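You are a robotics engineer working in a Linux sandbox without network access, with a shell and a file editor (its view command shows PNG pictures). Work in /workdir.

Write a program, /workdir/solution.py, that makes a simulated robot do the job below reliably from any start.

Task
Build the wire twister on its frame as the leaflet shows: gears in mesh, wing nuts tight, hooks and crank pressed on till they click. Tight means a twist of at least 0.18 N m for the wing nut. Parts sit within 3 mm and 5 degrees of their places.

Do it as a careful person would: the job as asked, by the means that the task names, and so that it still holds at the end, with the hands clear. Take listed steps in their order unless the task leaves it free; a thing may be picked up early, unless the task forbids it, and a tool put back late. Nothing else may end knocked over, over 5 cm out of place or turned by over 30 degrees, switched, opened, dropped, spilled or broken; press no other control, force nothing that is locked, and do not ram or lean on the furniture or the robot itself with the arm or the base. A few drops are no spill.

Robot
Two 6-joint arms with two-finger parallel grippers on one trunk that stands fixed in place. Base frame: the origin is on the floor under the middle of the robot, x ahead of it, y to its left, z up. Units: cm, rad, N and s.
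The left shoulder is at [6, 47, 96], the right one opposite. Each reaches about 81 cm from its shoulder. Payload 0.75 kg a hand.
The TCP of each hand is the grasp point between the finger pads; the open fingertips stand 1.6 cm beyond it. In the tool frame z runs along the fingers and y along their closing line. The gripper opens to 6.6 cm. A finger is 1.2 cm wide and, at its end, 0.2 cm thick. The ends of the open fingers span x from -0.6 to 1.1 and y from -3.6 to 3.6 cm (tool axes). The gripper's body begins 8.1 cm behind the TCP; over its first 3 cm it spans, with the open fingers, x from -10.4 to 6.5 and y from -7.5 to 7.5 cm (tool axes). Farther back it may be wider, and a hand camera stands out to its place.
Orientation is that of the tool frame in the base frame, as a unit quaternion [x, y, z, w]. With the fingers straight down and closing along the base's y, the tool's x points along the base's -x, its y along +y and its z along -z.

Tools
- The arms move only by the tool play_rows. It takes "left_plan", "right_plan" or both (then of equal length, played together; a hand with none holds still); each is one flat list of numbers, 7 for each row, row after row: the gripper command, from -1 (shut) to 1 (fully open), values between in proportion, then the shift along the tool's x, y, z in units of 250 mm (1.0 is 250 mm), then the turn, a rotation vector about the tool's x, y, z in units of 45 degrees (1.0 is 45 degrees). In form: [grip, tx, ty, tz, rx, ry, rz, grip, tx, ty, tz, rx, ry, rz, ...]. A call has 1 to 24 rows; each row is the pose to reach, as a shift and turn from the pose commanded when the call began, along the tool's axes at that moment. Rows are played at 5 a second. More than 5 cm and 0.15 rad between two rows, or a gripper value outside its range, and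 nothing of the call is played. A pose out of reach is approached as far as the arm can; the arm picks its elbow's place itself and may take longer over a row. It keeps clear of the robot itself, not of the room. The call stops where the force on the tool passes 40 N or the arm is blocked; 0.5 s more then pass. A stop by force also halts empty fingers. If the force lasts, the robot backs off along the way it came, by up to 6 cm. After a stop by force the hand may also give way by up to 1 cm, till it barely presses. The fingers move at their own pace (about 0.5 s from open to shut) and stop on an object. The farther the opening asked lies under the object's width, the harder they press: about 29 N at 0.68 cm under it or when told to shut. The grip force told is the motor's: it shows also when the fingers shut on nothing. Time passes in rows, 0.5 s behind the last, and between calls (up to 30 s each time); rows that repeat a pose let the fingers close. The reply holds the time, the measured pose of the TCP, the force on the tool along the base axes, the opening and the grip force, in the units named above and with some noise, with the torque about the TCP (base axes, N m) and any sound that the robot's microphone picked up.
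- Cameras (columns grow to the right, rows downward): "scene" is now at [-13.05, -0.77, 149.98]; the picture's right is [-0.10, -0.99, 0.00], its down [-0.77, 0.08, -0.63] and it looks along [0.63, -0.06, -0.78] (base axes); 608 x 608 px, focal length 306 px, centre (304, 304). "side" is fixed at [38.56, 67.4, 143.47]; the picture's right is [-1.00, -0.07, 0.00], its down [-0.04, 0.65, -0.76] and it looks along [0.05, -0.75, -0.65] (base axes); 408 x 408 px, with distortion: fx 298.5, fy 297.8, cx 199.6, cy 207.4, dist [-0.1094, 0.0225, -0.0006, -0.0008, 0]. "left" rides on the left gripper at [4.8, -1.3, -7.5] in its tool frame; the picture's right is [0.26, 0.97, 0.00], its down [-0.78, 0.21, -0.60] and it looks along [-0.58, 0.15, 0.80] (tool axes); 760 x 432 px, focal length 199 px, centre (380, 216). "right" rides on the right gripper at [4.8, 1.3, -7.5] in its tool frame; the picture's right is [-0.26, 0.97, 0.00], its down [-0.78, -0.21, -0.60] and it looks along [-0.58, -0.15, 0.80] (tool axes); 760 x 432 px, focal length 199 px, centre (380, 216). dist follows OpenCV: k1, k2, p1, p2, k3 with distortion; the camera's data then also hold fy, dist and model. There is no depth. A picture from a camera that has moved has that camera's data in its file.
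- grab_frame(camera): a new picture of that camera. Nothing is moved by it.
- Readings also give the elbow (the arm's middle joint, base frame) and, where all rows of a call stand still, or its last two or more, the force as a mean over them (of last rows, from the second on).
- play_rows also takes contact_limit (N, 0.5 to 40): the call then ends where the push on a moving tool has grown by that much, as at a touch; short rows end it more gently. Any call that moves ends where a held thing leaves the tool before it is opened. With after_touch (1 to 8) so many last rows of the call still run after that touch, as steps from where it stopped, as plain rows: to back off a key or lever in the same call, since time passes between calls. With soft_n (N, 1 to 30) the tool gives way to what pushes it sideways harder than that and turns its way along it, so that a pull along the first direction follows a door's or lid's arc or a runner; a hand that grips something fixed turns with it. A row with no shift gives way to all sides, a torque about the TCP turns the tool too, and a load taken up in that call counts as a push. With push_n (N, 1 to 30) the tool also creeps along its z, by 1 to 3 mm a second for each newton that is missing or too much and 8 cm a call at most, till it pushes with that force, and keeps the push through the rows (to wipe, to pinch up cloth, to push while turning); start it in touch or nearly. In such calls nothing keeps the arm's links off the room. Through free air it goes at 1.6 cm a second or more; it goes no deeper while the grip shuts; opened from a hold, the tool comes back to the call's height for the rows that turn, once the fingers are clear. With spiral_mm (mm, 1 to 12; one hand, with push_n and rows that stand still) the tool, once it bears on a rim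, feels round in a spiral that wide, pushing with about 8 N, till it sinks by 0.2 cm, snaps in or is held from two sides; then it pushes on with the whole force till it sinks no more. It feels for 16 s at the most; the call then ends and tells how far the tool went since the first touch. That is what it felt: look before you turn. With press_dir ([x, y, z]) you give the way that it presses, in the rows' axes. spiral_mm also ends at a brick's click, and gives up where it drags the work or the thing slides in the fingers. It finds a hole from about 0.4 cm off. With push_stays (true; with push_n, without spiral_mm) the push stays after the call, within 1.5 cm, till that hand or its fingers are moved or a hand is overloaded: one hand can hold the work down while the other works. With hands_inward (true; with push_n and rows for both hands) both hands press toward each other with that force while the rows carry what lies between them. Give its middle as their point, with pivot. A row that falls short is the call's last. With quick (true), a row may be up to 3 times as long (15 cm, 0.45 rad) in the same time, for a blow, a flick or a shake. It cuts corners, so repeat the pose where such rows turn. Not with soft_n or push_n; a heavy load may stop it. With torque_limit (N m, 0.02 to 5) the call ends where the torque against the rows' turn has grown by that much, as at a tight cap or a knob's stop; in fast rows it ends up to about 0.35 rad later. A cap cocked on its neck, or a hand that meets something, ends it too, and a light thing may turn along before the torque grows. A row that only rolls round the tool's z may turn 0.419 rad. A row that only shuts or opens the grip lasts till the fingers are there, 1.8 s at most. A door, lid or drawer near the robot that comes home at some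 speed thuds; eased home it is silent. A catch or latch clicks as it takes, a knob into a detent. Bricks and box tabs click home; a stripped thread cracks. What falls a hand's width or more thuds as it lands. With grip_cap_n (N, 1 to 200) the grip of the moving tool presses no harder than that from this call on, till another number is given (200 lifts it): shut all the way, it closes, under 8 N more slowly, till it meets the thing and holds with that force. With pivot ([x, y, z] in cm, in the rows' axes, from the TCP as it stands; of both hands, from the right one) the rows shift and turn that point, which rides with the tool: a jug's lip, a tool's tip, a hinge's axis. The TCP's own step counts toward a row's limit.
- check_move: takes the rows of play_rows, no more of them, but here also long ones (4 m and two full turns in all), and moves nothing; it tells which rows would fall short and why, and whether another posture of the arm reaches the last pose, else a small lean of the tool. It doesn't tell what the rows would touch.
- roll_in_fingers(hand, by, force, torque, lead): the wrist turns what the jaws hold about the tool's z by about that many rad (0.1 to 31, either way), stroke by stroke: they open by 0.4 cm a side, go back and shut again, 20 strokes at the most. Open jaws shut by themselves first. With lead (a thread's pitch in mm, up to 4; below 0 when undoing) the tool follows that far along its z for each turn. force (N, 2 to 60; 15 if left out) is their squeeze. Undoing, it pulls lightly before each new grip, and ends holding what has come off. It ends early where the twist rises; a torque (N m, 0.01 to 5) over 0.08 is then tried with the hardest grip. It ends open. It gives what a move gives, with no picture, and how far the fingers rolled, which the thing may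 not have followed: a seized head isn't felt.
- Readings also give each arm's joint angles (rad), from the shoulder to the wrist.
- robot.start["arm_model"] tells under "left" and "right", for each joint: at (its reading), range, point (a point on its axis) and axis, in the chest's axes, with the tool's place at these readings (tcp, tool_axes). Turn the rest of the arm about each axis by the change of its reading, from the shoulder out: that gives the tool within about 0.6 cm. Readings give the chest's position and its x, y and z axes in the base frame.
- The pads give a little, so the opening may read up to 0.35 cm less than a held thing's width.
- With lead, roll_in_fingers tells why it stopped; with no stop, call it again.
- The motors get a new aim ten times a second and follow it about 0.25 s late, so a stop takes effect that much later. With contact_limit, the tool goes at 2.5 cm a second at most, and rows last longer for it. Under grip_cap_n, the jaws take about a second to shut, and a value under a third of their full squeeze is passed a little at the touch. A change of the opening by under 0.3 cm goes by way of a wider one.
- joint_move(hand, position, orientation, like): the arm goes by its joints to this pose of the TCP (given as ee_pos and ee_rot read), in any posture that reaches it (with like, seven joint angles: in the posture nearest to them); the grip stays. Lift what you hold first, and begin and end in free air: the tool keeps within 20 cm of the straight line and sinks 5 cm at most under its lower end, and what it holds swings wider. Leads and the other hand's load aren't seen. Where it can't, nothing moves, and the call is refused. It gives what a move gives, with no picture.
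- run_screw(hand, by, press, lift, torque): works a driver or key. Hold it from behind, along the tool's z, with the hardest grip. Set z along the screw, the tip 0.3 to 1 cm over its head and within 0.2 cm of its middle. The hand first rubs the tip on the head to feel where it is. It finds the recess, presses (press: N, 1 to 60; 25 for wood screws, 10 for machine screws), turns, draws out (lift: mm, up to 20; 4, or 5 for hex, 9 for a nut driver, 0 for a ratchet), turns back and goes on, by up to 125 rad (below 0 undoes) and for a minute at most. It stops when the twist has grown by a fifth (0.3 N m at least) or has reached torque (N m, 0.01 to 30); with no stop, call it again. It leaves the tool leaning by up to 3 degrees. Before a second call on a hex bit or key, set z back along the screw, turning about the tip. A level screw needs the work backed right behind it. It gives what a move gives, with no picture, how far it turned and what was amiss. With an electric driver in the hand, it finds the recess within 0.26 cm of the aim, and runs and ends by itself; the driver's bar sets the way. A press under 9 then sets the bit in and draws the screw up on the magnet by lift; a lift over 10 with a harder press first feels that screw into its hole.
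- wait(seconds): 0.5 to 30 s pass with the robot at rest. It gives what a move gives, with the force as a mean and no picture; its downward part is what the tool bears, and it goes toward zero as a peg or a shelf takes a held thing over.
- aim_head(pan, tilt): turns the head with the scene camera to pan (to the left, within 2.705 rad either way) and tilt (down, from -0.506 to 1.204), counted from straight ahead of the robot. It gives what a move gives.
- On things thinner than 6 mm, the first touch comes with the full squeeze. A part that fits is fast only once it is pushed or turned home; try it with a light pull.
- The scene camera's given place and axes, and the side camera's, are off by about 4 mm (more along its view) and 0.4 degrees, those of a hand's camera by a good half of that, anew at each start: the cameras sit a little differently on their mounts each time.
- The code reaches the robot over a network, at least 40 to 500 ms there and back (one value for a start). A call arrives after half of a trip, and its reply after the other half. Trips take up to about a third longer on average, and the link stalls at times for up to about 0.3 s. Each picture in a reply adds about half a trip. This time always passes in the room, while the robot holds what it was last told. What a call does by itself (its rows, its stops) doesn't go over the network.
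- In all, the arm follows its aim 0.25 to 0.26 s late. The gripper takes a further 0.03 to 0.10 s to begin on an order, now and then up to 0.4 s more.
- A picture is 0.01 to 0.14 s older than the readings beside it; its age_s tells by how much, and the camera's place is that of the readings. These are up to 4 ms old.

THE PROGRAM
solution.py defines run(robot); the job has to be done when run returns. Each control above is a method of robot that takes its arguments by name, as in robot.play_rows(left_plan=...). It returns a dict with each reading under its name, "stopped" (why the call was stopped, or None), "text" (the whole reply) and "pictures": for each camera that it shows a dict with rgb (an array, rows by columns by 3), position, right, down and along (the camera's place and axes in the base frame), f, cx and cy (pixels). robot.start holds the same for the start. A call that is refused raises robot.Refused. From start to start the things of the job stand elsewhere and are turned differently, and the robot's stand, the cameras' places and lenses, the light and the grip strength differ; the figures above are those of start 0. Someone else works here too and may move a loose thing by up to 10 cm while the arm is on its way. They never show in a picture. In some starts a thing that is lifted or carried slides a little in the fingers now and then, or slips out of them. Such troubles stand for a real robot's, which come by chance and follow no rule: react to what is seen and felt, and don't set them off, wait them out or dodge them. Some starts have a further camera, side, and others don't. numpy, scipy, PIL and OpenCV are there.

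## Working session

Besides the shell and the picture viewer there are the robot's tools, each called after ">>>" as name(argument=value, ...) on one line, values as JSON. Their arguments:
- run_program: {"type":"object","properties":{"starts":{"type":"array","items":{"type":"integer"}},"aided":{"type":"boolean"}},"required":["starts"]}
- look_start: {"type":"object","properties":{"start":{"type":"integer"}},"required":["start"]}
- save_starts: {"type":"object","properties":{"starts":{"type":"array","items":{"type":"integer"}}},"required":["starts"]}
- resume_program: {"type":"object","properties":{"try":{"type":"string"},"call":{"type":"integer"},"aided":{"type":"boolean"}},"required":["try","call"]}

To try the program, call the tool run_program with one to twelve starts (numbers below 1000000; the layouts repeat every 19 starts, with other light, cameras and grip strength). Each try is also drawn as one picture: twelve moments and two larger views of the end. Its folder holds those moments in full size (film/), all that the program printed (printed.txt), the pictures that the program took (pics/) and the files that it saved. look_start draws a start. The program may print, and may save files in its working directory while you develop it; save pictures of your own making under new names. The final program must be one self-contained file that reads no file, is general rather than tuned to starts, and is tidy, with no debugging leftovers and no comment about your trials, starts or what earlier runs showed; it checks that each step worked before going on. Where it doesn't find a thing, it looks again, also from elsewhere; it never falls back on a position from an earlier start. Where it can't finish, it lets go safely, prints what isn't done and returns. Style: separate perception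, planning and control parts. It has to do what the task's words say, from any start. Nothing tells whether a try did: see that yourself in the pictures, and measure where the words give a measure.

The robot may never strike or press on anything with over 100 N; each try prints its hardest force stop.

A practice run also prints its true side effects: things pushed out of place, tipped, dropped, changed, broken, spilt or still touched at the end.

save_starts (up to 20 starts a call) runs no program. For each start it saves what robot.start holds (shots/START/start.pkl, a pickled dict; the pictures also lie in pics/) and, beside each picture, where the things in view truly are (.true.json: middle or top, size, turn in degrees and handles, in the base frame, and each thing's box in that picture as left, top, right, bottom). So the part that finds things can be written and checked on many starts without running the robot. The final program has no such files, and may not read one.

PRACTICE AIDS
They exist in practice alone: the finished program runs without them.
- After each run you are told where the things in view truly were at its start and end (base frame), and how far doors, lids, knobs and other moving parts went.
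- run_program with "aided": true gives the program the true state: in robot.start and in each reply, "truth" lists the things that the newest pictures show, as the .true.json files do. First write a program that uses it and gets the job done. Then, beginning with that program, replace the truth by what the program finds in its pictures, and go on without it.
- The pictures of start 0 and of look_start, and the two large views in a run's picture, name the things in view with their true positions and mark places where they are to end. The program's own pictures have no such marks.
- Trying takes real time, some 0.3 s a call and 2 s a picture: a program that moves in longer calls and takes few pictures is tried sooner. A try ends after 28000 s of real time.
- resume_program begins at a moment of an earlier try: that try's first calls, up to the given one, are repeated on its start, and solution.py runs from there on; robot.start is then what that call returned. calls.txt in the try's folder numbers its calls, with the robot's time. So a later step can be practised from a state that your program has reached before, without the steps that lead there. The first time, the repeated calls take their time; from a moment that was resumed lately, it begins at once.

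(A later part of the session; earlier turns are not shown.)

View /workdir/v/a.png

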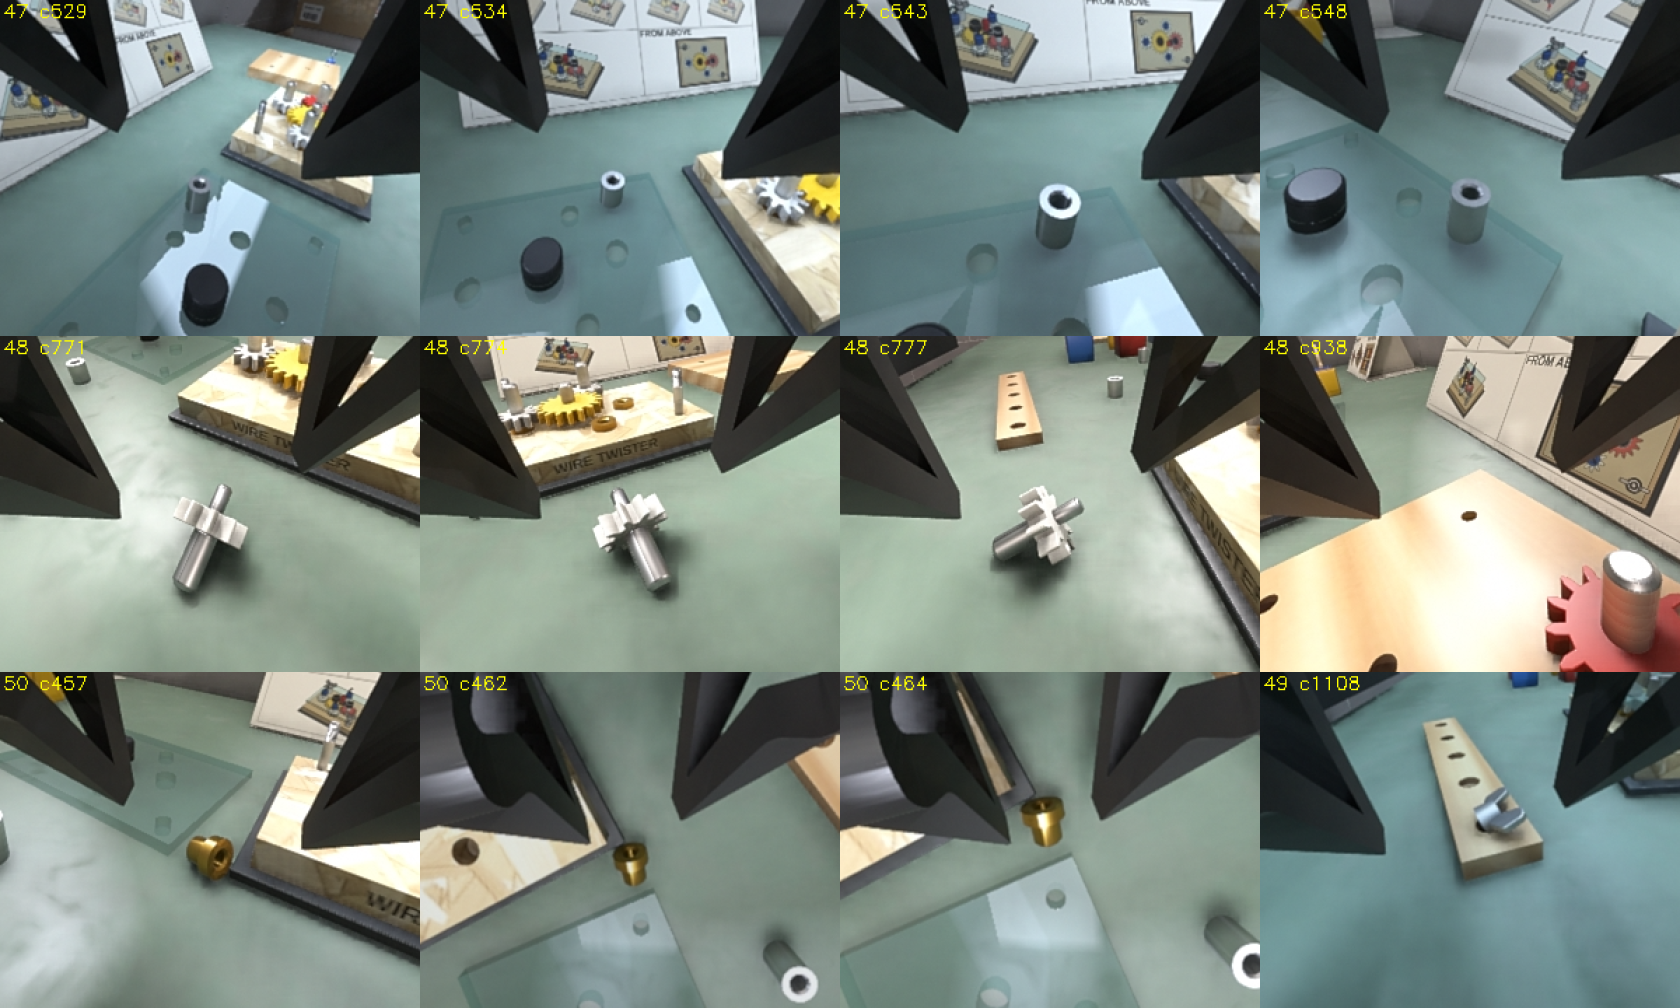

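```bash
cd /workdir && wc -l src/*.py && cat build.sh
```

```text
   213 src/a_geometry.py
   135 src/b_shapes.py
   255 src/c_kit.py
   152 src/d_vision.py
   127 src/e_calib.py
   279 src/f_search.py
   447 src/g_planning.py
   315 src/h_control.py
   211 src/i_lookout.py
   276 src/j_job.py
  2410 total
#!/bin/bash
# ./build.sh [dev files...]: concatenates src/*.py (+ extras) into solution.py; lib.py is always the plain one
cd /workdir; cat src/[a-z]_*.py > lib.py; cat lib.py "$@" > solution.py
```

```bash
cd /workdir && cat src/j_job.py
```

```text
# ======================================================================================
# The job: the leaflet's steps
# ======================================================================================

class Job:
    """Takes the steps in their order, checks each one, and begins it anew after a setback."""
    TRIES = 8
    # For each try at a place, how far farther out than it is seen the held part is taken to be.
    FEELERS = (0, 0, 0.2, -0.2, 0.38, -0.38)

    def __init__(self, robot):
        self.hands = {side: Hand(robot, side) for side in SHOULDERS}
        self.models = [hand.model for hand in self.hands.values()]
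        self.bench = Bench()
        self.lookout = Lookout(robot, self.hands, self.bench)
        self.carried = None  # the transfer whose part is in a hand
        self.homed = None  # the slot in which a part was last felt to go home
        self.done = []

    def close_on(self, hand, transfer):
        """Looks at the part from above and from close by, brings the fingers round it and closes them."""
        part, kind = transfer.part, transfer.part.kind
        hand.grip = min(transfer.width + SPARE_OPENING, FULL_OPENING)
        views = [self.lookout.look(hand, apply(transfer.grasp(), BETWEEN_TIPS), transfer.grasp()[:3, :3], 17)]
        self.lookout.confirm(part, views, 1.0, 0.52)
        hover = 3.0 if part.astray else min(kind.height - kind.tips, 2.6) + 0.9
        hand.move(*(transfer.drawn_back(transfer.grasp(), distance) for distance in (hover + 1, hover)))
        self.lookout.confirm(part, views + [hand.shoot().view()], 0.4, 0.4)
        hand.settle(transfer.drawn_back(transfer.grasp(), hover - 0.5), 0.15, 0.4, 2)
        hand.settle(transfer.grasp(), 0.15, 0.18, 12)
        if np.linalg.norm(hand.miss(transfer.grasp())[:3]) > 0.35:
            raise Setback(f"the fingers do not get round a {kind.shape.name}")
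        hand.set_grip(0)
        transfer.held = inverse(hand.tool) @ part.place
        note("closed", hand.opening, hand.miss(transfer.grasp()), transfer.held[:3, 3])
        transfer.held[1, 3] = inverse(transfer.hold)[1, 3]
        if not hand.holds(transfer.width, 0.35):
            raise Setback(f"the fingers have missed a {kind.shape.name}")

    def grip(self, transfer):
        """Takes hold of the part; returns the hand. A hold that has failed is remembered."""
        hand = self.lookout.use(transfer.side)
        note("PLAN", transfer.part.kind.shape.name, transfer.side, np.array([transfer.tilt, azimuth_of(transfer.grasp()), np.pi - lean_of(transfer.grasp())]) / DEG, transfer.cost, transfer.part.place[:3, 3], transfer.end is not None and transfer.end[:3, 3])
        try:
            self.close_on(hand, transfer)
        except Setback:
            self.bench.mishaps.append(transfer.grasp())
            raise
        return hand

    def pick(self, transfer):
        try:
            hand = self.grip(transfer)
        finally:
            self.bench.loose.remove(transfer.part)
            self.bench.lost = transfer.part.place
        self.carried = transfer
        hand.move(backed(hand.tool, 2.2), step=0.8)

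    def carry(self, place, height):
        """Brings the carried part, low over the things on the way, to this height over a place; returns the hand."""
        hand = self.hands[self.carried.side]
        if not hand.holds(self.carried.width):
            raise Setback(f"a {self.carried.part.kind.shape.name} has slipped out of the fingers")
        hand.travel(raised(place @ inverse(self.carried.held), height), just_clear(self.bench, self.carried.load()), 2.5)
        return hand

    def release(self):
        transfer, self.carried = self.carried, None
        hand = self.hands[transfer.side]
        self.bench.lost = hand.tool @ transfer.held
        hand.let_go(transfer)

    def set_down(self, place=None):
        """Sets the carried part on the table: at this place, or else on a free spot as nearly upright as can be."""
        transfer = self.carried
        if place is None:
            place = plan_landing(self.hands[transfer.side].model, self.bench, transfer)
            note("LANDING", place[:3, 3], lean_of(place) / DEG, np.array([azimuth_of(place @ inverse(transfer.held)), np.pi - lean_of(place @ inverse(transfer.held))]) / DEG)
        self.carry(place, 1.4).lower(place @ inverse(transfer.held), 1.5)
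        self.release()
        return Part(transfer.part.kind, place)

    def fetch(self, slot):
        """Picks up a part for the slot, after setting it down on the way as often as need be."""
        for _ in range(6):
            transfer, final = plan_fetch(self.models, self.bench, slot)
            self.pick(transfer)
            if final:
                return
            part = self.set_down(None if transfer.end is None else transfer.arrival(transfer.end))
            if slot.kind.stand or transfer.part.astray:
                part = self.lookout.examine(slot.kind, part.middle)
            if part is None:
                raise Setback(f"a {slot.kind.shape.name} has not stayed where it was set down")
            self.bench.loose.append(part)
        raise Setback(f"a {slot.kind.shape.name} will not stand up")

    def insert(self, slot):
        """Puts the carried part into or onto its place, and lets go of it there."""
        bench, kind, transfer = self.bench, slot.kind, self.carried
        twist = kind.shape.period / 3 if kind in MESHING else 1.5 * DEG * (kind is COVERS)
        hand = self.carry(transfer.arrival(bench.frame @ bench.seat(slot)), kind.depth + 1.4)
        for tried, feeler in enumerate(self.FEELERS):
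            held, view = self.lookout.sight_held(hand, transfer, tried > 0 or transfer.part.astray)
            if lean_of(inverse(transfer.held) @ held) > 13 * DEG:
                transfer.held = held
                raise Setback(f"a {kind.shape.name} has tipped in the fingers")
            if not self.lookout.track_frame(view, least=0.18 if kind is COVERS else 0.3):
                raise Setback("the frame is not where it was")
            if kind in MESHING:
                self.lookout.sight_mesh(view)
            goal = transfer.arrival(bench.frame @ bench.seat(slot))
            seat = shifted(goal @ inverse(held), -feeler * about_z(azimuth_of(hand.tool))[:, 0])
            if kind is NUTS:
                home = hand.start_thread(seat, goal[:3, 3])
            elif kind in CLICKING:
                home = hand.snap_on(seat, kind.depth)
            else:
                home = hand.slide_in(seat, kind.depth, twist, goal[:3, 3])
            if home:
                self.homed = slot
                return self.release()
            hand.relax()
            hand.move(raised(seat, kind.depth + 1.2), step=0.8)
        raise Setback(f"the {slot.name} does not go into its place")

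    def accept(self, slot, place):
        """Records the part that was seen at this place as built, if it is low enough there."""
        kind = slot.kind
        if place is None or place[2, 3] > slot.height + (kind.depth + 0.25 if kind is NUTS else 0.45):
            return False
        self.bench.built[slot] = Part(kind, place if kind is NUTS else pose((*slot.spot, slot.height), place[:3, :3]))
        return True

    def recover(self, slot, everywhere):
        """Looks for a missing part in its slot if it was last known there, and round about; it may be home already."""
        bench, kind, place = self.bench, slot.kind, None
        seat = bench.frame @ bench.seat(slot)
        clue = seat if bench.lost is None else bench.lost
        if bench.lost is not None and spacing(bench.lost, seat) < 3:
            place = self.lookout.sight_slot(self.lookout.use(nearer_side(seat)), slot, near=False)
        stray = self.lookout.hunt(kind, clue, everywhere) if place is None else Part(kind, bench.frame @ place, astray=True)
        if stray:
            in_slot = spacing(stray.place, bench.frame @ bench.seat(slot)) < 0.4 and lean_of(stray.place) < 5 * DEG
            may_be_home = in_slot and (kind not in CLICKING or slot is self.homed)
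            if not (may_be_home and self.accept(slot, inverse(bench.frame) @ stray.place)):
                bench.loose.append(stray)

    def restock(self, slot):
        """Brings the record of the loose parts up to date, so that there is a part for this slot."""
        bench, kind = self.bench, slot.kind
        if bench.lacks(kind) and bench.lost is not None:
            self.recover(slot, False)
        if bench.stale or bench.lacks(kind):
            self.lookout.survey()
        if not (slot in bench.built or bench.stock(kind)):
            self.recover(slot, True)
        if not (slot in bench.built or bench.stock(kind)):
            raise DeadEnd(f"a {kind.shape.name} is nowhere to be found")

    def install(self, slot):
        """Fills the slot, and sees that the part stays there."""
        self.restock(slot)
        if slot not in self.bench.built:
            self.fetch(slot)
            hand = self.hands[self.carried.side]
            self.insert(slot)
            if not self.accept(slot, self.lookout.sight_slot(hand, slot)):
                raise Setback(f"the {slot.name} has not stayed in its place")

    def draw_frame(self, goal):
        """Slides the frame over the table to this place, by the knob of its cover."""
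        bench, cover = self.bench, self.bench.fitted(COVERS).place
        for _ in range(3):
            if spacing(bench.frame, goal) < 2.2:
                return
            shift = (goal - bench.frame)[:3, 3] * LEVEL
            knob = Part(COVERS, bench.frame @ cover)
            transfer = best_transfer(self.models, bench, [knob], shifted(knob.place, shift), True)
            if transfer is None:
                break
            hand = self.grip(transfer)
            start = hand.tool @ transfer.held
            hand.drag(shifted(hand.tool, shift))
            bench.frame = shifted(bench.frame, (hand.tool @ transfer.held - start)[:3, 3] * LEVEL)
            hand.let_go(transfer)
            if not self.lookout.track_frame(hand.shoot().view(), 1.5, 20 * DEG):
                self.lookout.seek_frame()
            note("frame off its goal", difference(bench.frame, goal))
        if spacing(bench.frame, goal) > 3:
            raise Setback("the frame does not slide to its place")

    def tighten(self, slot):
        """Starts the wing nut on its stud, runs it down till it meets the cover, and draws it tight."""
        bench, snug = self.bench, False
        if slot not in bench.built:
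            self.install(slot)
        hand = self.lookout.use(nearer_side(bench.frame @ bench.seat(slot)))
        for _ in range(6):
            fork = Fork(hand, bench.frame @ bench.built.pop(slot).place)
            firm = fork.draw_tight() if snug else fork.run_down(bench.frame[2, 3] + slot.height)
            if not self.accept(slot, self.lookout.sight_slot(hand, slot)):
                raise Setback(f"the {slot.name} is not on its stud")
            low = bench.built[slot].place[2, 3] < slot.height + 0.2
            if firm and low and snug:
                return
            snug = low and (firm or snug)
        raise Setback(f"the {slot.name} does not get tight")

    def fit(self, slot):
        """One step of the leaflet. For a wing nut that is far off, the frame is drawn near and then back."""
        self.bench.lost = None
        if slot.kind is NUTS:
            home = self.bench.frame
            self.attempt(self.draw_frame, working_place(self.models, self.bench, slot))
            self.attempt(self.tighten, slot)
            self.attempt(self.draw_frame, home)
        else:
            self.attempt(self.install, slot)
        self.done.append(slot)

    def free_hands(self):
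        """Sets down a part that is still carried, and lets go of anything else."""
        if self.carried and self.hands[self.carried.side].holds(self.carried.width):
            self.set_down()
        elif self.carried:
            self.release()
        for hand in self.hands.values():
            if hand.grip == 0 and hand.opening > 0.3:
                hand.relax()
                hand.set_grip(hand.opening + SPARE_OPENING)

    def attempt(self, step, *arguments):
        """Takes a step; after a setback it frees the hands, looks for the frame and begins the step again."""
        for tried in range(self.TRIES):
            try:
                if tried:
                    self.free_hands()
                if tried and self.bench.frame is not None:
                    self.lookout.seek_frame()
                return step(*arguments)
            except Setback as setback:
                self.bench.stale |= self.carried is None
                if tried == self.TRIES - 1:
                    raise
                note("SETBACK", setback)
                print(f"Setback: {setback}.")

    def steps(self):
        return ([(self.attempt, self.lookout.calibrate), (self.attempt, self.lookout.survey)]
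                + [(self.fit, slot) for slot in SLOTS])

    def build(self):
        for step, *arguments in self.steps():
            step(*arguments)

    def leave(self):
        """Lets go, clears the hands away, and tells what is not done."""
        try:
            self.free_hands()
            self.lookout.use(None)
        except Setback as setback:
            print(f"The hands are not parked: {setback}.")
        undone = [slot.name for slot in SLOTS if slot not in self.done]
        print(f"Not done: {', '.join(undone)}." if undone else "The wire twister is built.")


def run(robot):
    job = Job(robot)
    try:
        job.build()
    except (Setback, DeadEnd, robot.Refused) as setback:
        print(f"Giving up: {setback}.")
    finally:
        job.leave()
```

```bash
cd /workdir && cat src/g_planning.py
```

```text
# ======================================================================================
# Planning: what is known of the bench
# ======================================================================================

def pillars_at(place, pillars):
    """Rows of x, y, radius and top of upright cylinders, taken from a thing's axes to the base's."""
    return np.array([np.r_[apply(place, (x, y, 0))[:2], radius, place[2, 3] + height]
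                     for x, y, radius, height in pillars])


def pillars_of(parts):
    return np.vstack([np.zeros((0, 4))] + [pillars_at(part.place, part.kind.pillars) for part in parts])


def beside(points, pillars):
    """For each point (rows) the level distance to each of these cylinders."""
    return np.linalg.norm(points[:, None, :2] - pillars[:, :2], axis=-1) - pillars[:, 2]


def gaps(points, pillars):
    """For each point the distance to the nearest of these cylinders."""
    return np.maximum(beside(points, pillars), points[:, 2:] - pillars[:, 3]).min(axis=1, initial=np.inf)


class Bench:
    """What is known of the frame, of the parts on it (placed in its axes) and of the loose parts."""
    MIDDLE = (40, -2)  # a spot that both hands reach with ease

    def __init__(self):
        self.frame, self.table, self.map = None, TABLE_HEIGHT, None
        self.loose, self.built = [], {}
        self.stale = True  # whether the loose parts have to be looked for anew
        self.lost = None  # where the part in work was last known to be
        self.mistaken = []  # parts that a close look did not bear out
        self.mishaps = []  # poses of the tool at which taking a part has failed
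        self.stands = np.zeros((0, 4))  # rough cylinders for the rack and the tray
        self.bins = np.zeros((0, 4))

    def stock(self, kind):
        """The loose parts of this kind to choose from; one that has fallen goes first."""
        parts = [part for part in self.loose if part.kind is kind]
        return [part for part in parts if part.astray] or parts

    def wanted(self, kind):
        return kind.count - sum(slot.kind is kind for slot in self.built)

    def lacks(self, kind):
        return sum(part.kind is kind for part in self.loose) < self.wanted(kind)

    def fitted(self, kind):
        return next(part for part in self.built.values() if part.kind is kind)

    def shape(self):
        return assembly_shape(self.built.values())

    def parts(self):
        return self.loose + [Part(part.kind, self.frame @ part.place) for part in self.built.values()]

    def knows_of(self, stray):
        return any(part.kind is stray.kind and np.linalg.norm(part.middle - stray.middle) < 1.0 for part in self.parts())

    def may_lie_at(self, kind, place):
        x, y, _ = (inverse(self.frame) @ place)[:3, 3]
        doubts = sum(part.kind is kind and spacing(part.place, place) < 1 for part in self.mistaken)
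        return (abs(x) > 7.0 or abs(y + 1.5) > 9.2) and doubts < 2

    def set_stock(self, parts, table_map):
        self.loose, self.stale, self.map, self.bins = parts, False, table_map, table_map.bins()
        stands = [(*part.place[:2, 3], part.kind.stand, part.place[2, 3] + part.kind.depth)
                  for part in parts if part.kind.stand and not part.astray]
        self.stands = np.vstack([self.stands, np.reshape(stands, (-1, 4))])

    def seat(self, slot):
        """The place of the slot's part in the frame's axes; a gear is turned to mesh with the large one."""
        yaw = 0.0
        if slot.kind in MESHING:
            toward = np.arctan2(slot.spot[1], slot.spot[0])
            phase = (yaw_of(self.fitted(LARGE_GEARS).place) - toward) / LARGE_GEAR.period
            yaw = toward + np.pi + (0.5 - phase) * slot.kind.shape.period
        return pose((*slot.spot, slot.height), about_z(yaw))

    def pillars(self, *clear):
        """The cylinders that all known things fill, but for those at these places."""
        def stays(place):
            return all(np.linalg.norm(place[:2] - other[:2, 3]) > 0.5 for other in clear)

        studs = pillars_at(self.frame, [(x, y, 0.4, STUD_HEIGHT) for x, y in STUDS.values()])
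        return np.vstack([DECK, self.bins, pillars_of([part for part in self.parts() if stays(part.place[:, 3])])]
                         + [stud for stud in studs if stays(stud)])

    def board(self):
        """Rough cylinders for the frame's board."""
        return pillars_at(self.frame, slab(*BOARD_SIDES, 0))

    def snags(self):
        """The things that are only roughly known."""
        return np.vstack([self.stands, self.board()])

    def free_spots(self, radius):
        """Bare spots of the table with so much room round them; the open ones near the middle come first."""
        spots, room = self.map.room()
        room = np.minimum(room, beside(spots, np.vstack([self.pillars(), self.board() + (0, 0, 3, 0), np.add(DECK, (0, 0, 8, 0))])).min(axis=1))
        merits = np.minimum(room, radius + 3) - 0.2 * np.linalg.norm(spots[:, :2] - self.MIDDLE, axis=1)
        best = [index for index in np.argsort(-merits) if room[index] > radius][:500]
        return distinct([Find(merits[index], pose(spots[index])) for index in best], 3.5)


# ======================================================================================
# Planning: the ways of the hands
# ======================================================================================

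GRIPPER_BODY = np.array([(x, y, -8.1) for x in (-10.4, -5, 0, 3) for y in np.linspace(-7.5, 7.5, 9)]
                        + [(6.5, y, -8.1) for y in np.linspace(-3.5, 3.5, 5)])
FINGER_SKIN = np.array([a + (b - a) * share for hull in FINGER_HULLS[:2] for a, b in itertools.combinations(hull, 2)
                        for share in (0, 0.25, 0.5, 0.75, 1)])
FINGER_SKIN = np.unique(np.round(FINGER_SKIN / 0.2), axis=0) * 0.2


def hand_points(opening):
    return np.vstack(on_fingers(FINGER_SKIN, opening) + [GRIPPER_BODY])


def posture_cost(model, tool):
    """Nothing for an easy posture, more near a limit or a straight wrist, infinite out of reach."""
    joints = model.joints_for(tool, 1)
    room = min((joints[2] - 0.53) / 0.2, (1.2 - joints[1]) / 0.08, (joints[4] - 0.2) / 0.25,
               (1.75 - joints[4]) / 0.2, (1.9 - abs(joints[3])) / 0.6, (2.8 - abs(joints[5])) / 0.5)
    return np.inf if room < 0 else (1 - min(room, 1)) ** 2


def within_reach(model, tool):
    """The pose, drawn in toward the shoulder as far as need be."""
    inward = unit((SHOULDERS[model.side] - tool[:3, 3]) * LEVEL)
    for _ in range(30):
        joints = model.joints_for(tool)
        if joints[2] > 0.55 and joints[1] < 1.19:
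            break
        tool = shifted(tool, 0.6 * inward)
    return tool


def viewing_pose(model, target, rotation, distance):
    """A pose from which the camera sees the target just below the fingertips."""
    camera = model.mount()
    ray = camera[:3, :3] @ unit(np.array([0, -0.33, 1]))
    return within_reach(model, pose(target - rotation @ (camera[:3, 3] + distance * ray), rotation))


def straight(start, end, step=2.5):
    """Poses along a straight line, the last steps shorter."""
    change = difference(end, start)
    count = int(max(np.linalg.norm(change[:3]) / step, np.linalg.norm(change[3:]) / 0.09)) + 1
    return [nudged(start, share * change) for share in eased(count)]


def eased(count):
    return np.r_[np.arange(1, count), count - 0.3, count] / count


def at_least(height):
    """A rule for how high the TCP passes: no lower than this."""
    return lambda tool: max(tool[2, 3], height)


def above_all(bench):
    return at_least(bench.pillars()[:, 3].max() + 6.0)


def just_clear(bench, points):
    """A rule for how high the TCP passes: so that these points of the tool's axes just clear what is below."""
    things = np.vstack([bench.pillars(), bench.snags()])

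    def height(tool):
        placed = apply(tool, points)
        least = np.where(beside(placed, things) < 2.0, things[:, 3] + 1.8, 0).max(axis=1, initial=bench.table + 3.2)
        return tool[2, 3] + np.max(least - placed[:, 2])

    return height


def plan_route(model, start, goal, passing_height, step):
    """Joint readings that lead up as far as need be, across by the joints, and down to the goal."""
    up, over = (raised(tool, max(0, passing_height(tool) - tool[2, 3])) for tool in (start, goal))
    first, last = model.joints_for(up), model.joints_for(over)
    count = int(max(np.linalg.norm(difference(over, up)[:3]) / step, np.abs(last - first).max() / 0.11)) + 1
    tools = [model.tool_at(first + share * (last - first)) for share in np.r_[0, eased(count)]]
    heights = np.array([up[2, 3]] + [passing_height(tool) for tool in tools[1:-1]] + [over[2, 3]])
    run = np.cumsum([0] + [spacing(a, b) for a, b in zip(tools, tools[1:])])
    heights = np.max(heights - 0.7 * np.abs(run - run[:, None]), axis=1)
    tools = [raised(tool, height - tool[2, 3]) for tool, height in zip(tools, heights)]
    return [model.joints_for(tool) for tool in straight(start, tools[0]) + tools[1:] + straight(tools[-1], goal)]


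# ======================================================================================
# Planning: which hand holds a part, and how
# ======================================================================================

SPARE_OPENING = 1.3
FORK_HEIGHT = 0.8


class Site:
    """The surroundings of a place at which a hand takes a part or sets it down."""

    def __init__(self, bench, place, pillars, width, stray=None):
        def near(rows):
            return rows[beside(place[None, :3, 3], rows)[0] < 18]

        self.points = hand_points(min(width + SPARE_OPENING, FULL_OPENING))
        self.floors = max(bench.table, stray.bottom if stray else 0) + np.where(self.points[:, 2] < -8, 1.2, 0.1)
        self.pillars = near(pillars)
        self.snags = near(bench.snags()) if stray or place[2, 3] < bench.table + 0.35 else np.zeros((0, 4))
        self.mishaps = [tool for tool in bench.mishaps if spacing(tool, place) < 4]

    def cost(self, model, tool):
        """How awkward this pose is. The hand must keep off the pillars, and had better keep off the snags."""
        cost = posture_cost(model, tool)
        if np.isfinite(cost):
            cost = max(cost, posture_cost(model, backed(tool, 6)))
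        if not np.isfinite(cost):
            return cost
        points = apply(tool, self.points)
        room, rough_room = (gaps(points[points[:, 2] < rows[:, 3].max(initial=0) + 2], rows).min(initial=np.inf)
                            for rows in (self.pillars, self.snags))
        if room < 0.15 or np.any(points[:, 2] < self.floors):
            return np.inf
        changes = [difference(tool, other) for other in self.mishaps]
        repeats = sum(np.linalg.norm(change[:3]) < 1.5 and np.linalg.norm(change[3:]) < 30 * DEG for change in changes)
        return (cost + 2 * (1 - min(room, 1)) ** 2 + 2 * ramp(-rough_room, -0.7, 1.0) + 3 * repeats
                + 0.1 * wrap(azimuth_of(tool) - bearing(model.side, tool[:3, 3])) ** 2)


def axial_hold(kind, azimuth, tilt):
    """The tool's pose in a part's axes when the pads lie on either side of its axis."""
    rotation = hand_rotation(azimuth, tilt)
    on_axis = BETWEEN_TIPS + [0.6 * np.sin(tilt), 0, 0]
    return pose(np.r_[-(rotation @ on_axis)[:2], kind.tips - (rotation @ FINGER_TIP[1])[2]], rotation)


def azimuth_pairs(side, part, goal, keyed):
    """Azimuths of the hand where it takes the part, and where it sets it down (turned as the goal, if keyed)."""
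    kind, here, there = part.kind, bearing(side, part.place[:3, 3]), bearing(side, goal[:3, 3])
    if kind.sideways is None:
        picks = here + np.arange(-150, 151, 10) * DEG
    else:
        along = here + wrap(yaw_of(part.place) + kind.facing - here, np.pi)
        picks = np.unique(np.add.outer(along + np.pi * np.arange(-1, 2), kind.sideways * np.arange(-1, 2)))
    for pick in picks[np.abs(picks - here) < (155 if part.astray else 125) * DEG]:
        places = there + np.arange(-60, 61, 10) * DEG
        if keyed:
            period = kind.shape.period
            places = there + wrap(pick + yaw_of(goal) - yaw_of(part.place) - there, period) + period * np.arange(-2, 3)
        yield from ((pick, place) for place in places[np.abs(places - there) < 125 * DEG])


@dataclass
class Transfer:
    """How a hand takes a part and sets it down."""
    part: Part
    side: str
    hold: np.ndarray  # the tool's pose in the part's axes
    width: float  # of the part between the fingers
    end: np.ndarray  # the part's pose where it is set down; None where it is only to be turned more upright
    cost: float
    keyed: bool = False  # whether the part has to end turned as its goal is
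    held: np.ndarray = None  # the part's pose in the tool's axes, once it is gripped

    @property
    def tilt(self):
        return np.pi - lean_of(self.hold)

    def grasp(self):
        return self.part.place @ self.hold

    def drawn_back(self, tool, distance):
        """The tool's pose on the way by which the open fingers come and go."""
        return tool @ pose(-distance * UP) if self.end is None else backed(tool, distance)

    def arrival(self, goal):
        """The goal, turned as the held part is to arrive there."""
        yaw = yaw_of(self.end @ self.hold @ self.held)
        if self.keyed:
            yaw += wrap(yaw_of(goal) - yaw, self.part.kind.shape.period)
        return pose(goal[:3, 3], about_z(yaw))

    def load(self):
        """Points round the hand and the part that it holds, in the tool's axes."""
        return np.vstack([hand_points(self.width), apply(self.held, self.part.kind.hull)])


def plan_transfer(model, bench, part, goal, keyed, swing, best=None):
    """The cheapest way for this arm to bring the part upright to the goal, and to turn it there by the swing.

    If it has none that is cheaper than the best so far, that one is returned.
    """
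    kind, pillars, ends = part.kind, bench.pillars(part.place, goal), (part.place, goal)
    sites = Site(bench, part.place, pillars, kind.width, part.astray and part), Site(bench, goal, pillars, kind.width)

    @functools.cache
    def rounded_cost(end, degrees, tilt):
        return sites[end].cost(model, ends[end] @ axial_hold(kind, degrees * DEG - yaw_of(ends[end]), tilt))

    def cost(end, azimuth, tilt):
        return rounded_cost(end, 2 * round(azimuth / (2 * DEG)), tilt)

    pairs = list(azimuth_pairs(model.side, part, goal, keyed)) if lean_of(part.place) < 80 * DEG else []
    for tilt in np.arange(0, 46, 3) * DEG:
        for pick, place in pairs:
            limit, total = best.cost if best else np.inf, 2.5 * tilt ** 2
            if total < limit:
                total += max(cost(1, place, tilt), cost(1, place - swing, tilt))
            if total < limit:
                total += cost(0, pick, tilt)
            if total < limit:
                pick_turn = pick - yaw_of(part.place)
                best = Transfer(part, model.side, axial_hold(kind, pick_turn, tilt), kind.width,
                                pose(goal[:3, 3], about_z(place - pick_turn)), total, keyed)
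    return best


def best_transfer(models, bench, parts, goal, keyed, swing=0.0):
    """The cheapest transfer of one of these parts to the goal by one of these arms, or None."""
    best = None
    for part, model in sorted(itertools.product(parts, models), key=lambda pair: span(pair[1].side, pair[0].place)):
        best = plan_transfer(model, bench, part, goal, keyed, swing, best)
    return best


def plan_relay(models, bench, kind, goal, limit):
    """A transfer to a free spot from which the hand nearer the goal takes the part on; None if it costs too much."""
    taker = next(model for model in models if model.side == nearer_side(goal))
    options, oblong, keyed = [], kind.sideways is not None, kind in KEYED
    spots = bench.free_spots(max(kind.radius + 1, 3))[:20]
    for spot, turned in itertools.product(spots, (0, 30 * DEG, -30 * DEG) if oblong else (0,)):
        stop = spot.place @ pose(rotation=about_z(bearing(taker.side, spot.place[:3, 3]) + turned - kind.facing))
        second = plan_transfer(taker, bench, Part(kind, stop), goal, keyed, kind.swing)
        first = second and best_transfer(models, bench, bench.stock(kind), stop, oblong or kind is COVERS)
        if first and max(first.cost, second.cost) < limit:
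            options.append((first.cost + second.cost - 0.1 * spot.score, first))
        if len(options) == 8:
            break
    return min(options, key=lambda option: option[0], default=(0, None))[1]


def lowest_tip(tool, width):
    return apply(tool, np.vstack(on_fingers(FINGER_TIP, width + SPARE_OPENING)))[:, 2].min()


def side_holds(part, table):
    """Tool poses in which the pads lie on one of the part's handles, with the width there and a cost."""
    kind, floor = part.kind, max(table, part.bottom)
    azimuths = kind.facing + np.arange(0, 360, 180 if kind is NUTS else 10) * DEG
    for (x, height, width), azimuth, tilt in itertools.product(kind.handles, azimuths, np.arange(-180, 180, 4) * DEG):
        rotation = hand_rotation(azimuth, tilt)
        tool = part.place @ pose((x, 0, height) - rotation @ (BETWEEN_TIPS - 0.35 * UP), rotation)
        if abs(tool[2, 1]) < 0.35 and tool[2, 2] < -0.6:
            lift = max(0, floor + 0.2 - lowest_tip(tool, width))
            tool = raised(tool, lift)
            if lift < 0.5 and not in_fingers_way(apply(inverse(tool) @ part.place, kind.outline), width):
                yield tool, width, 3 * abs(tilt) + 2 * lift + 2 * abs(tool[2, 1])


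def plan_righting(models, bench, part):
    """How to take a fallen part as nearly from its top as can be, so as to set it down more upright; or None."""
    sites = {width: Site(bench, part.place, bench.pillars(part.place), width, part) for *_, width in part.kind.handles}
    best = None
    for tool, width, cost in sorted(side_holds(part, bench.table), key=lambda hold: hold[2]):
        for model in models:
            limit = best.cost if best else np.inf
            if cost < limit and (total := cost + sites[width].cost(model, tool)) < limit:
                best = Transfer(part, model.side, inverse(part.place) @ tool, width, None, total)
    return best


def plan_landing(model, bench, transfer):
    """The pose on a free spot in which to set the held part down, as nearly upright as the hand can turn it.

    Where it will not stand yet, the hand must be able to come back to it leaning the other way.
    """
    kind, best = transfer.part.kind, (np.inf, None)
    outline = apply(transfer.held, kind.outline)
    for spot in bench.free_spots(max(kind.radius + 1, 3)):
        site, point = Site(bench, spot.place, bench.pillars(), transfer.width), spot.place[:3, 3]
        for turned, pitch in itertools.product(np.arange(-120, 121, 20) * DEG, np.arange(-48, 55, 3) * DEG):
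            rotation, again = (hand_rotation(bearing(model.side, point) + turned, tilt)
                               for tilt in (pitch, -np.sign(pitch) * 36 * DEG))
            lean = lean_of(rotation @ transfer.held[:3, :3])
            cost = 5 * lean - 0.1 * spot.score
            if cost < best[0]:
                tool = pose(point - rotation @ outline.mean(0), rotation)
                tool = raised(tool, bench.table - min(apply(tool, outline)[:, 2].min(), lowest_tip(tool, transfer.width) - 0.2))
                cost += site.cost(model, tool)
                if cost < best[0] and lean > 20 * DEG:
                    cost += min(site.cost(model, pose(point + 2.5 * UP, again)), 3)
                best = min(best, (cost, tool @ transfer.held), key=lambda option: option[0])
    if best[1] is None:
        raise Setback(f"there is no room to set a {kind.shape.name} down")
    return best[1]


def plan_fetch(models, bench, slot):
    """The next transfer of a part for this slot, and whether it ends there or on the table."""
    kind, goal = slot.kind, bench.frame @ bench.seat(slot)
    direct = best_transfer(models, bench, bench.stock(kind), goal, kind in KEYED, kind.swing)
    if direct is None or (kind is NUTS and direct.tilt > 20 * DEG and direct.side != nearer_side(goal)):
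        limit = np.inf
    else:
        limit = direct.cost - 2 if not kind.stand else 0
    relay = plan_relay(models, bench, kind, goal, limit) if limit > 1 else None
    transfer = relay or direct or plan_righting(models, bench, bench.stock(kind)[0])
    if transfer is None:
        raise Setback(f"no hand can take hold of a {kind.shape.name}")
    return transfer, transfer is direct


def fork_pose(position, azimuth, tilt, roll):
    """The tool's pose with its fingertips on either side of a wing nut's hub, rolled clockwise by so much."""
    leaning = hand_rotation(azimuth, tilt)
    rotation = leaning @ about_z(roll)
    between_tips = position + FORK_HEIGHT * UP - 0.6 * np.sin(tilt) * leaning[:, 0]
    return pose(between_tips - rotation @ BETWEEN_TIPS, rotation)


def fork_tilt(model, position, limit):
    """The least tilt at which this arm works at ease on a wing nut, or None."""
    for tilt in np.arange(0, limit + DEG, 3 * DEG):
        if posture_cost(model, fork_pose(position, bearing(model.side, position), tilt, 0)) == 0:
            return tilt
    return None


def working_place(models, bench, slot):
    """Where to slide the frame, sideways over free table, for a hand to stand nearly upright on this wing nut."""
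    position = apply(bench.frame, (*slot.spot, slot.height))
    others, options = np.vstack([bench.stands, bench.bins, pillars_of(bench.loose)]), []
    for model in models:
        way = np.array([0, np.sign(SHOULDERS[model.side][1]), 0])
        far = next((far for far in range(26) if fork_tilt(model, position + far * way, 15 * DEG) is not None), None)
        if far is not None:
            swept = np.vstack([bench.board()[:, :3] * LEVEL + share * far * way for share in (0.5, 1)])
            crowded = far > 0 and gaps(swept, others).min(initial=np.inf) < 1.5
            options.append((crowded, far, shifted(bench.frame, (far + (far > 0)) * way)))
    if not options:
        raise Setback(f"the {slot.name} is out of reach")
    return min(options, key=lambda option: option[:2])[2]
```

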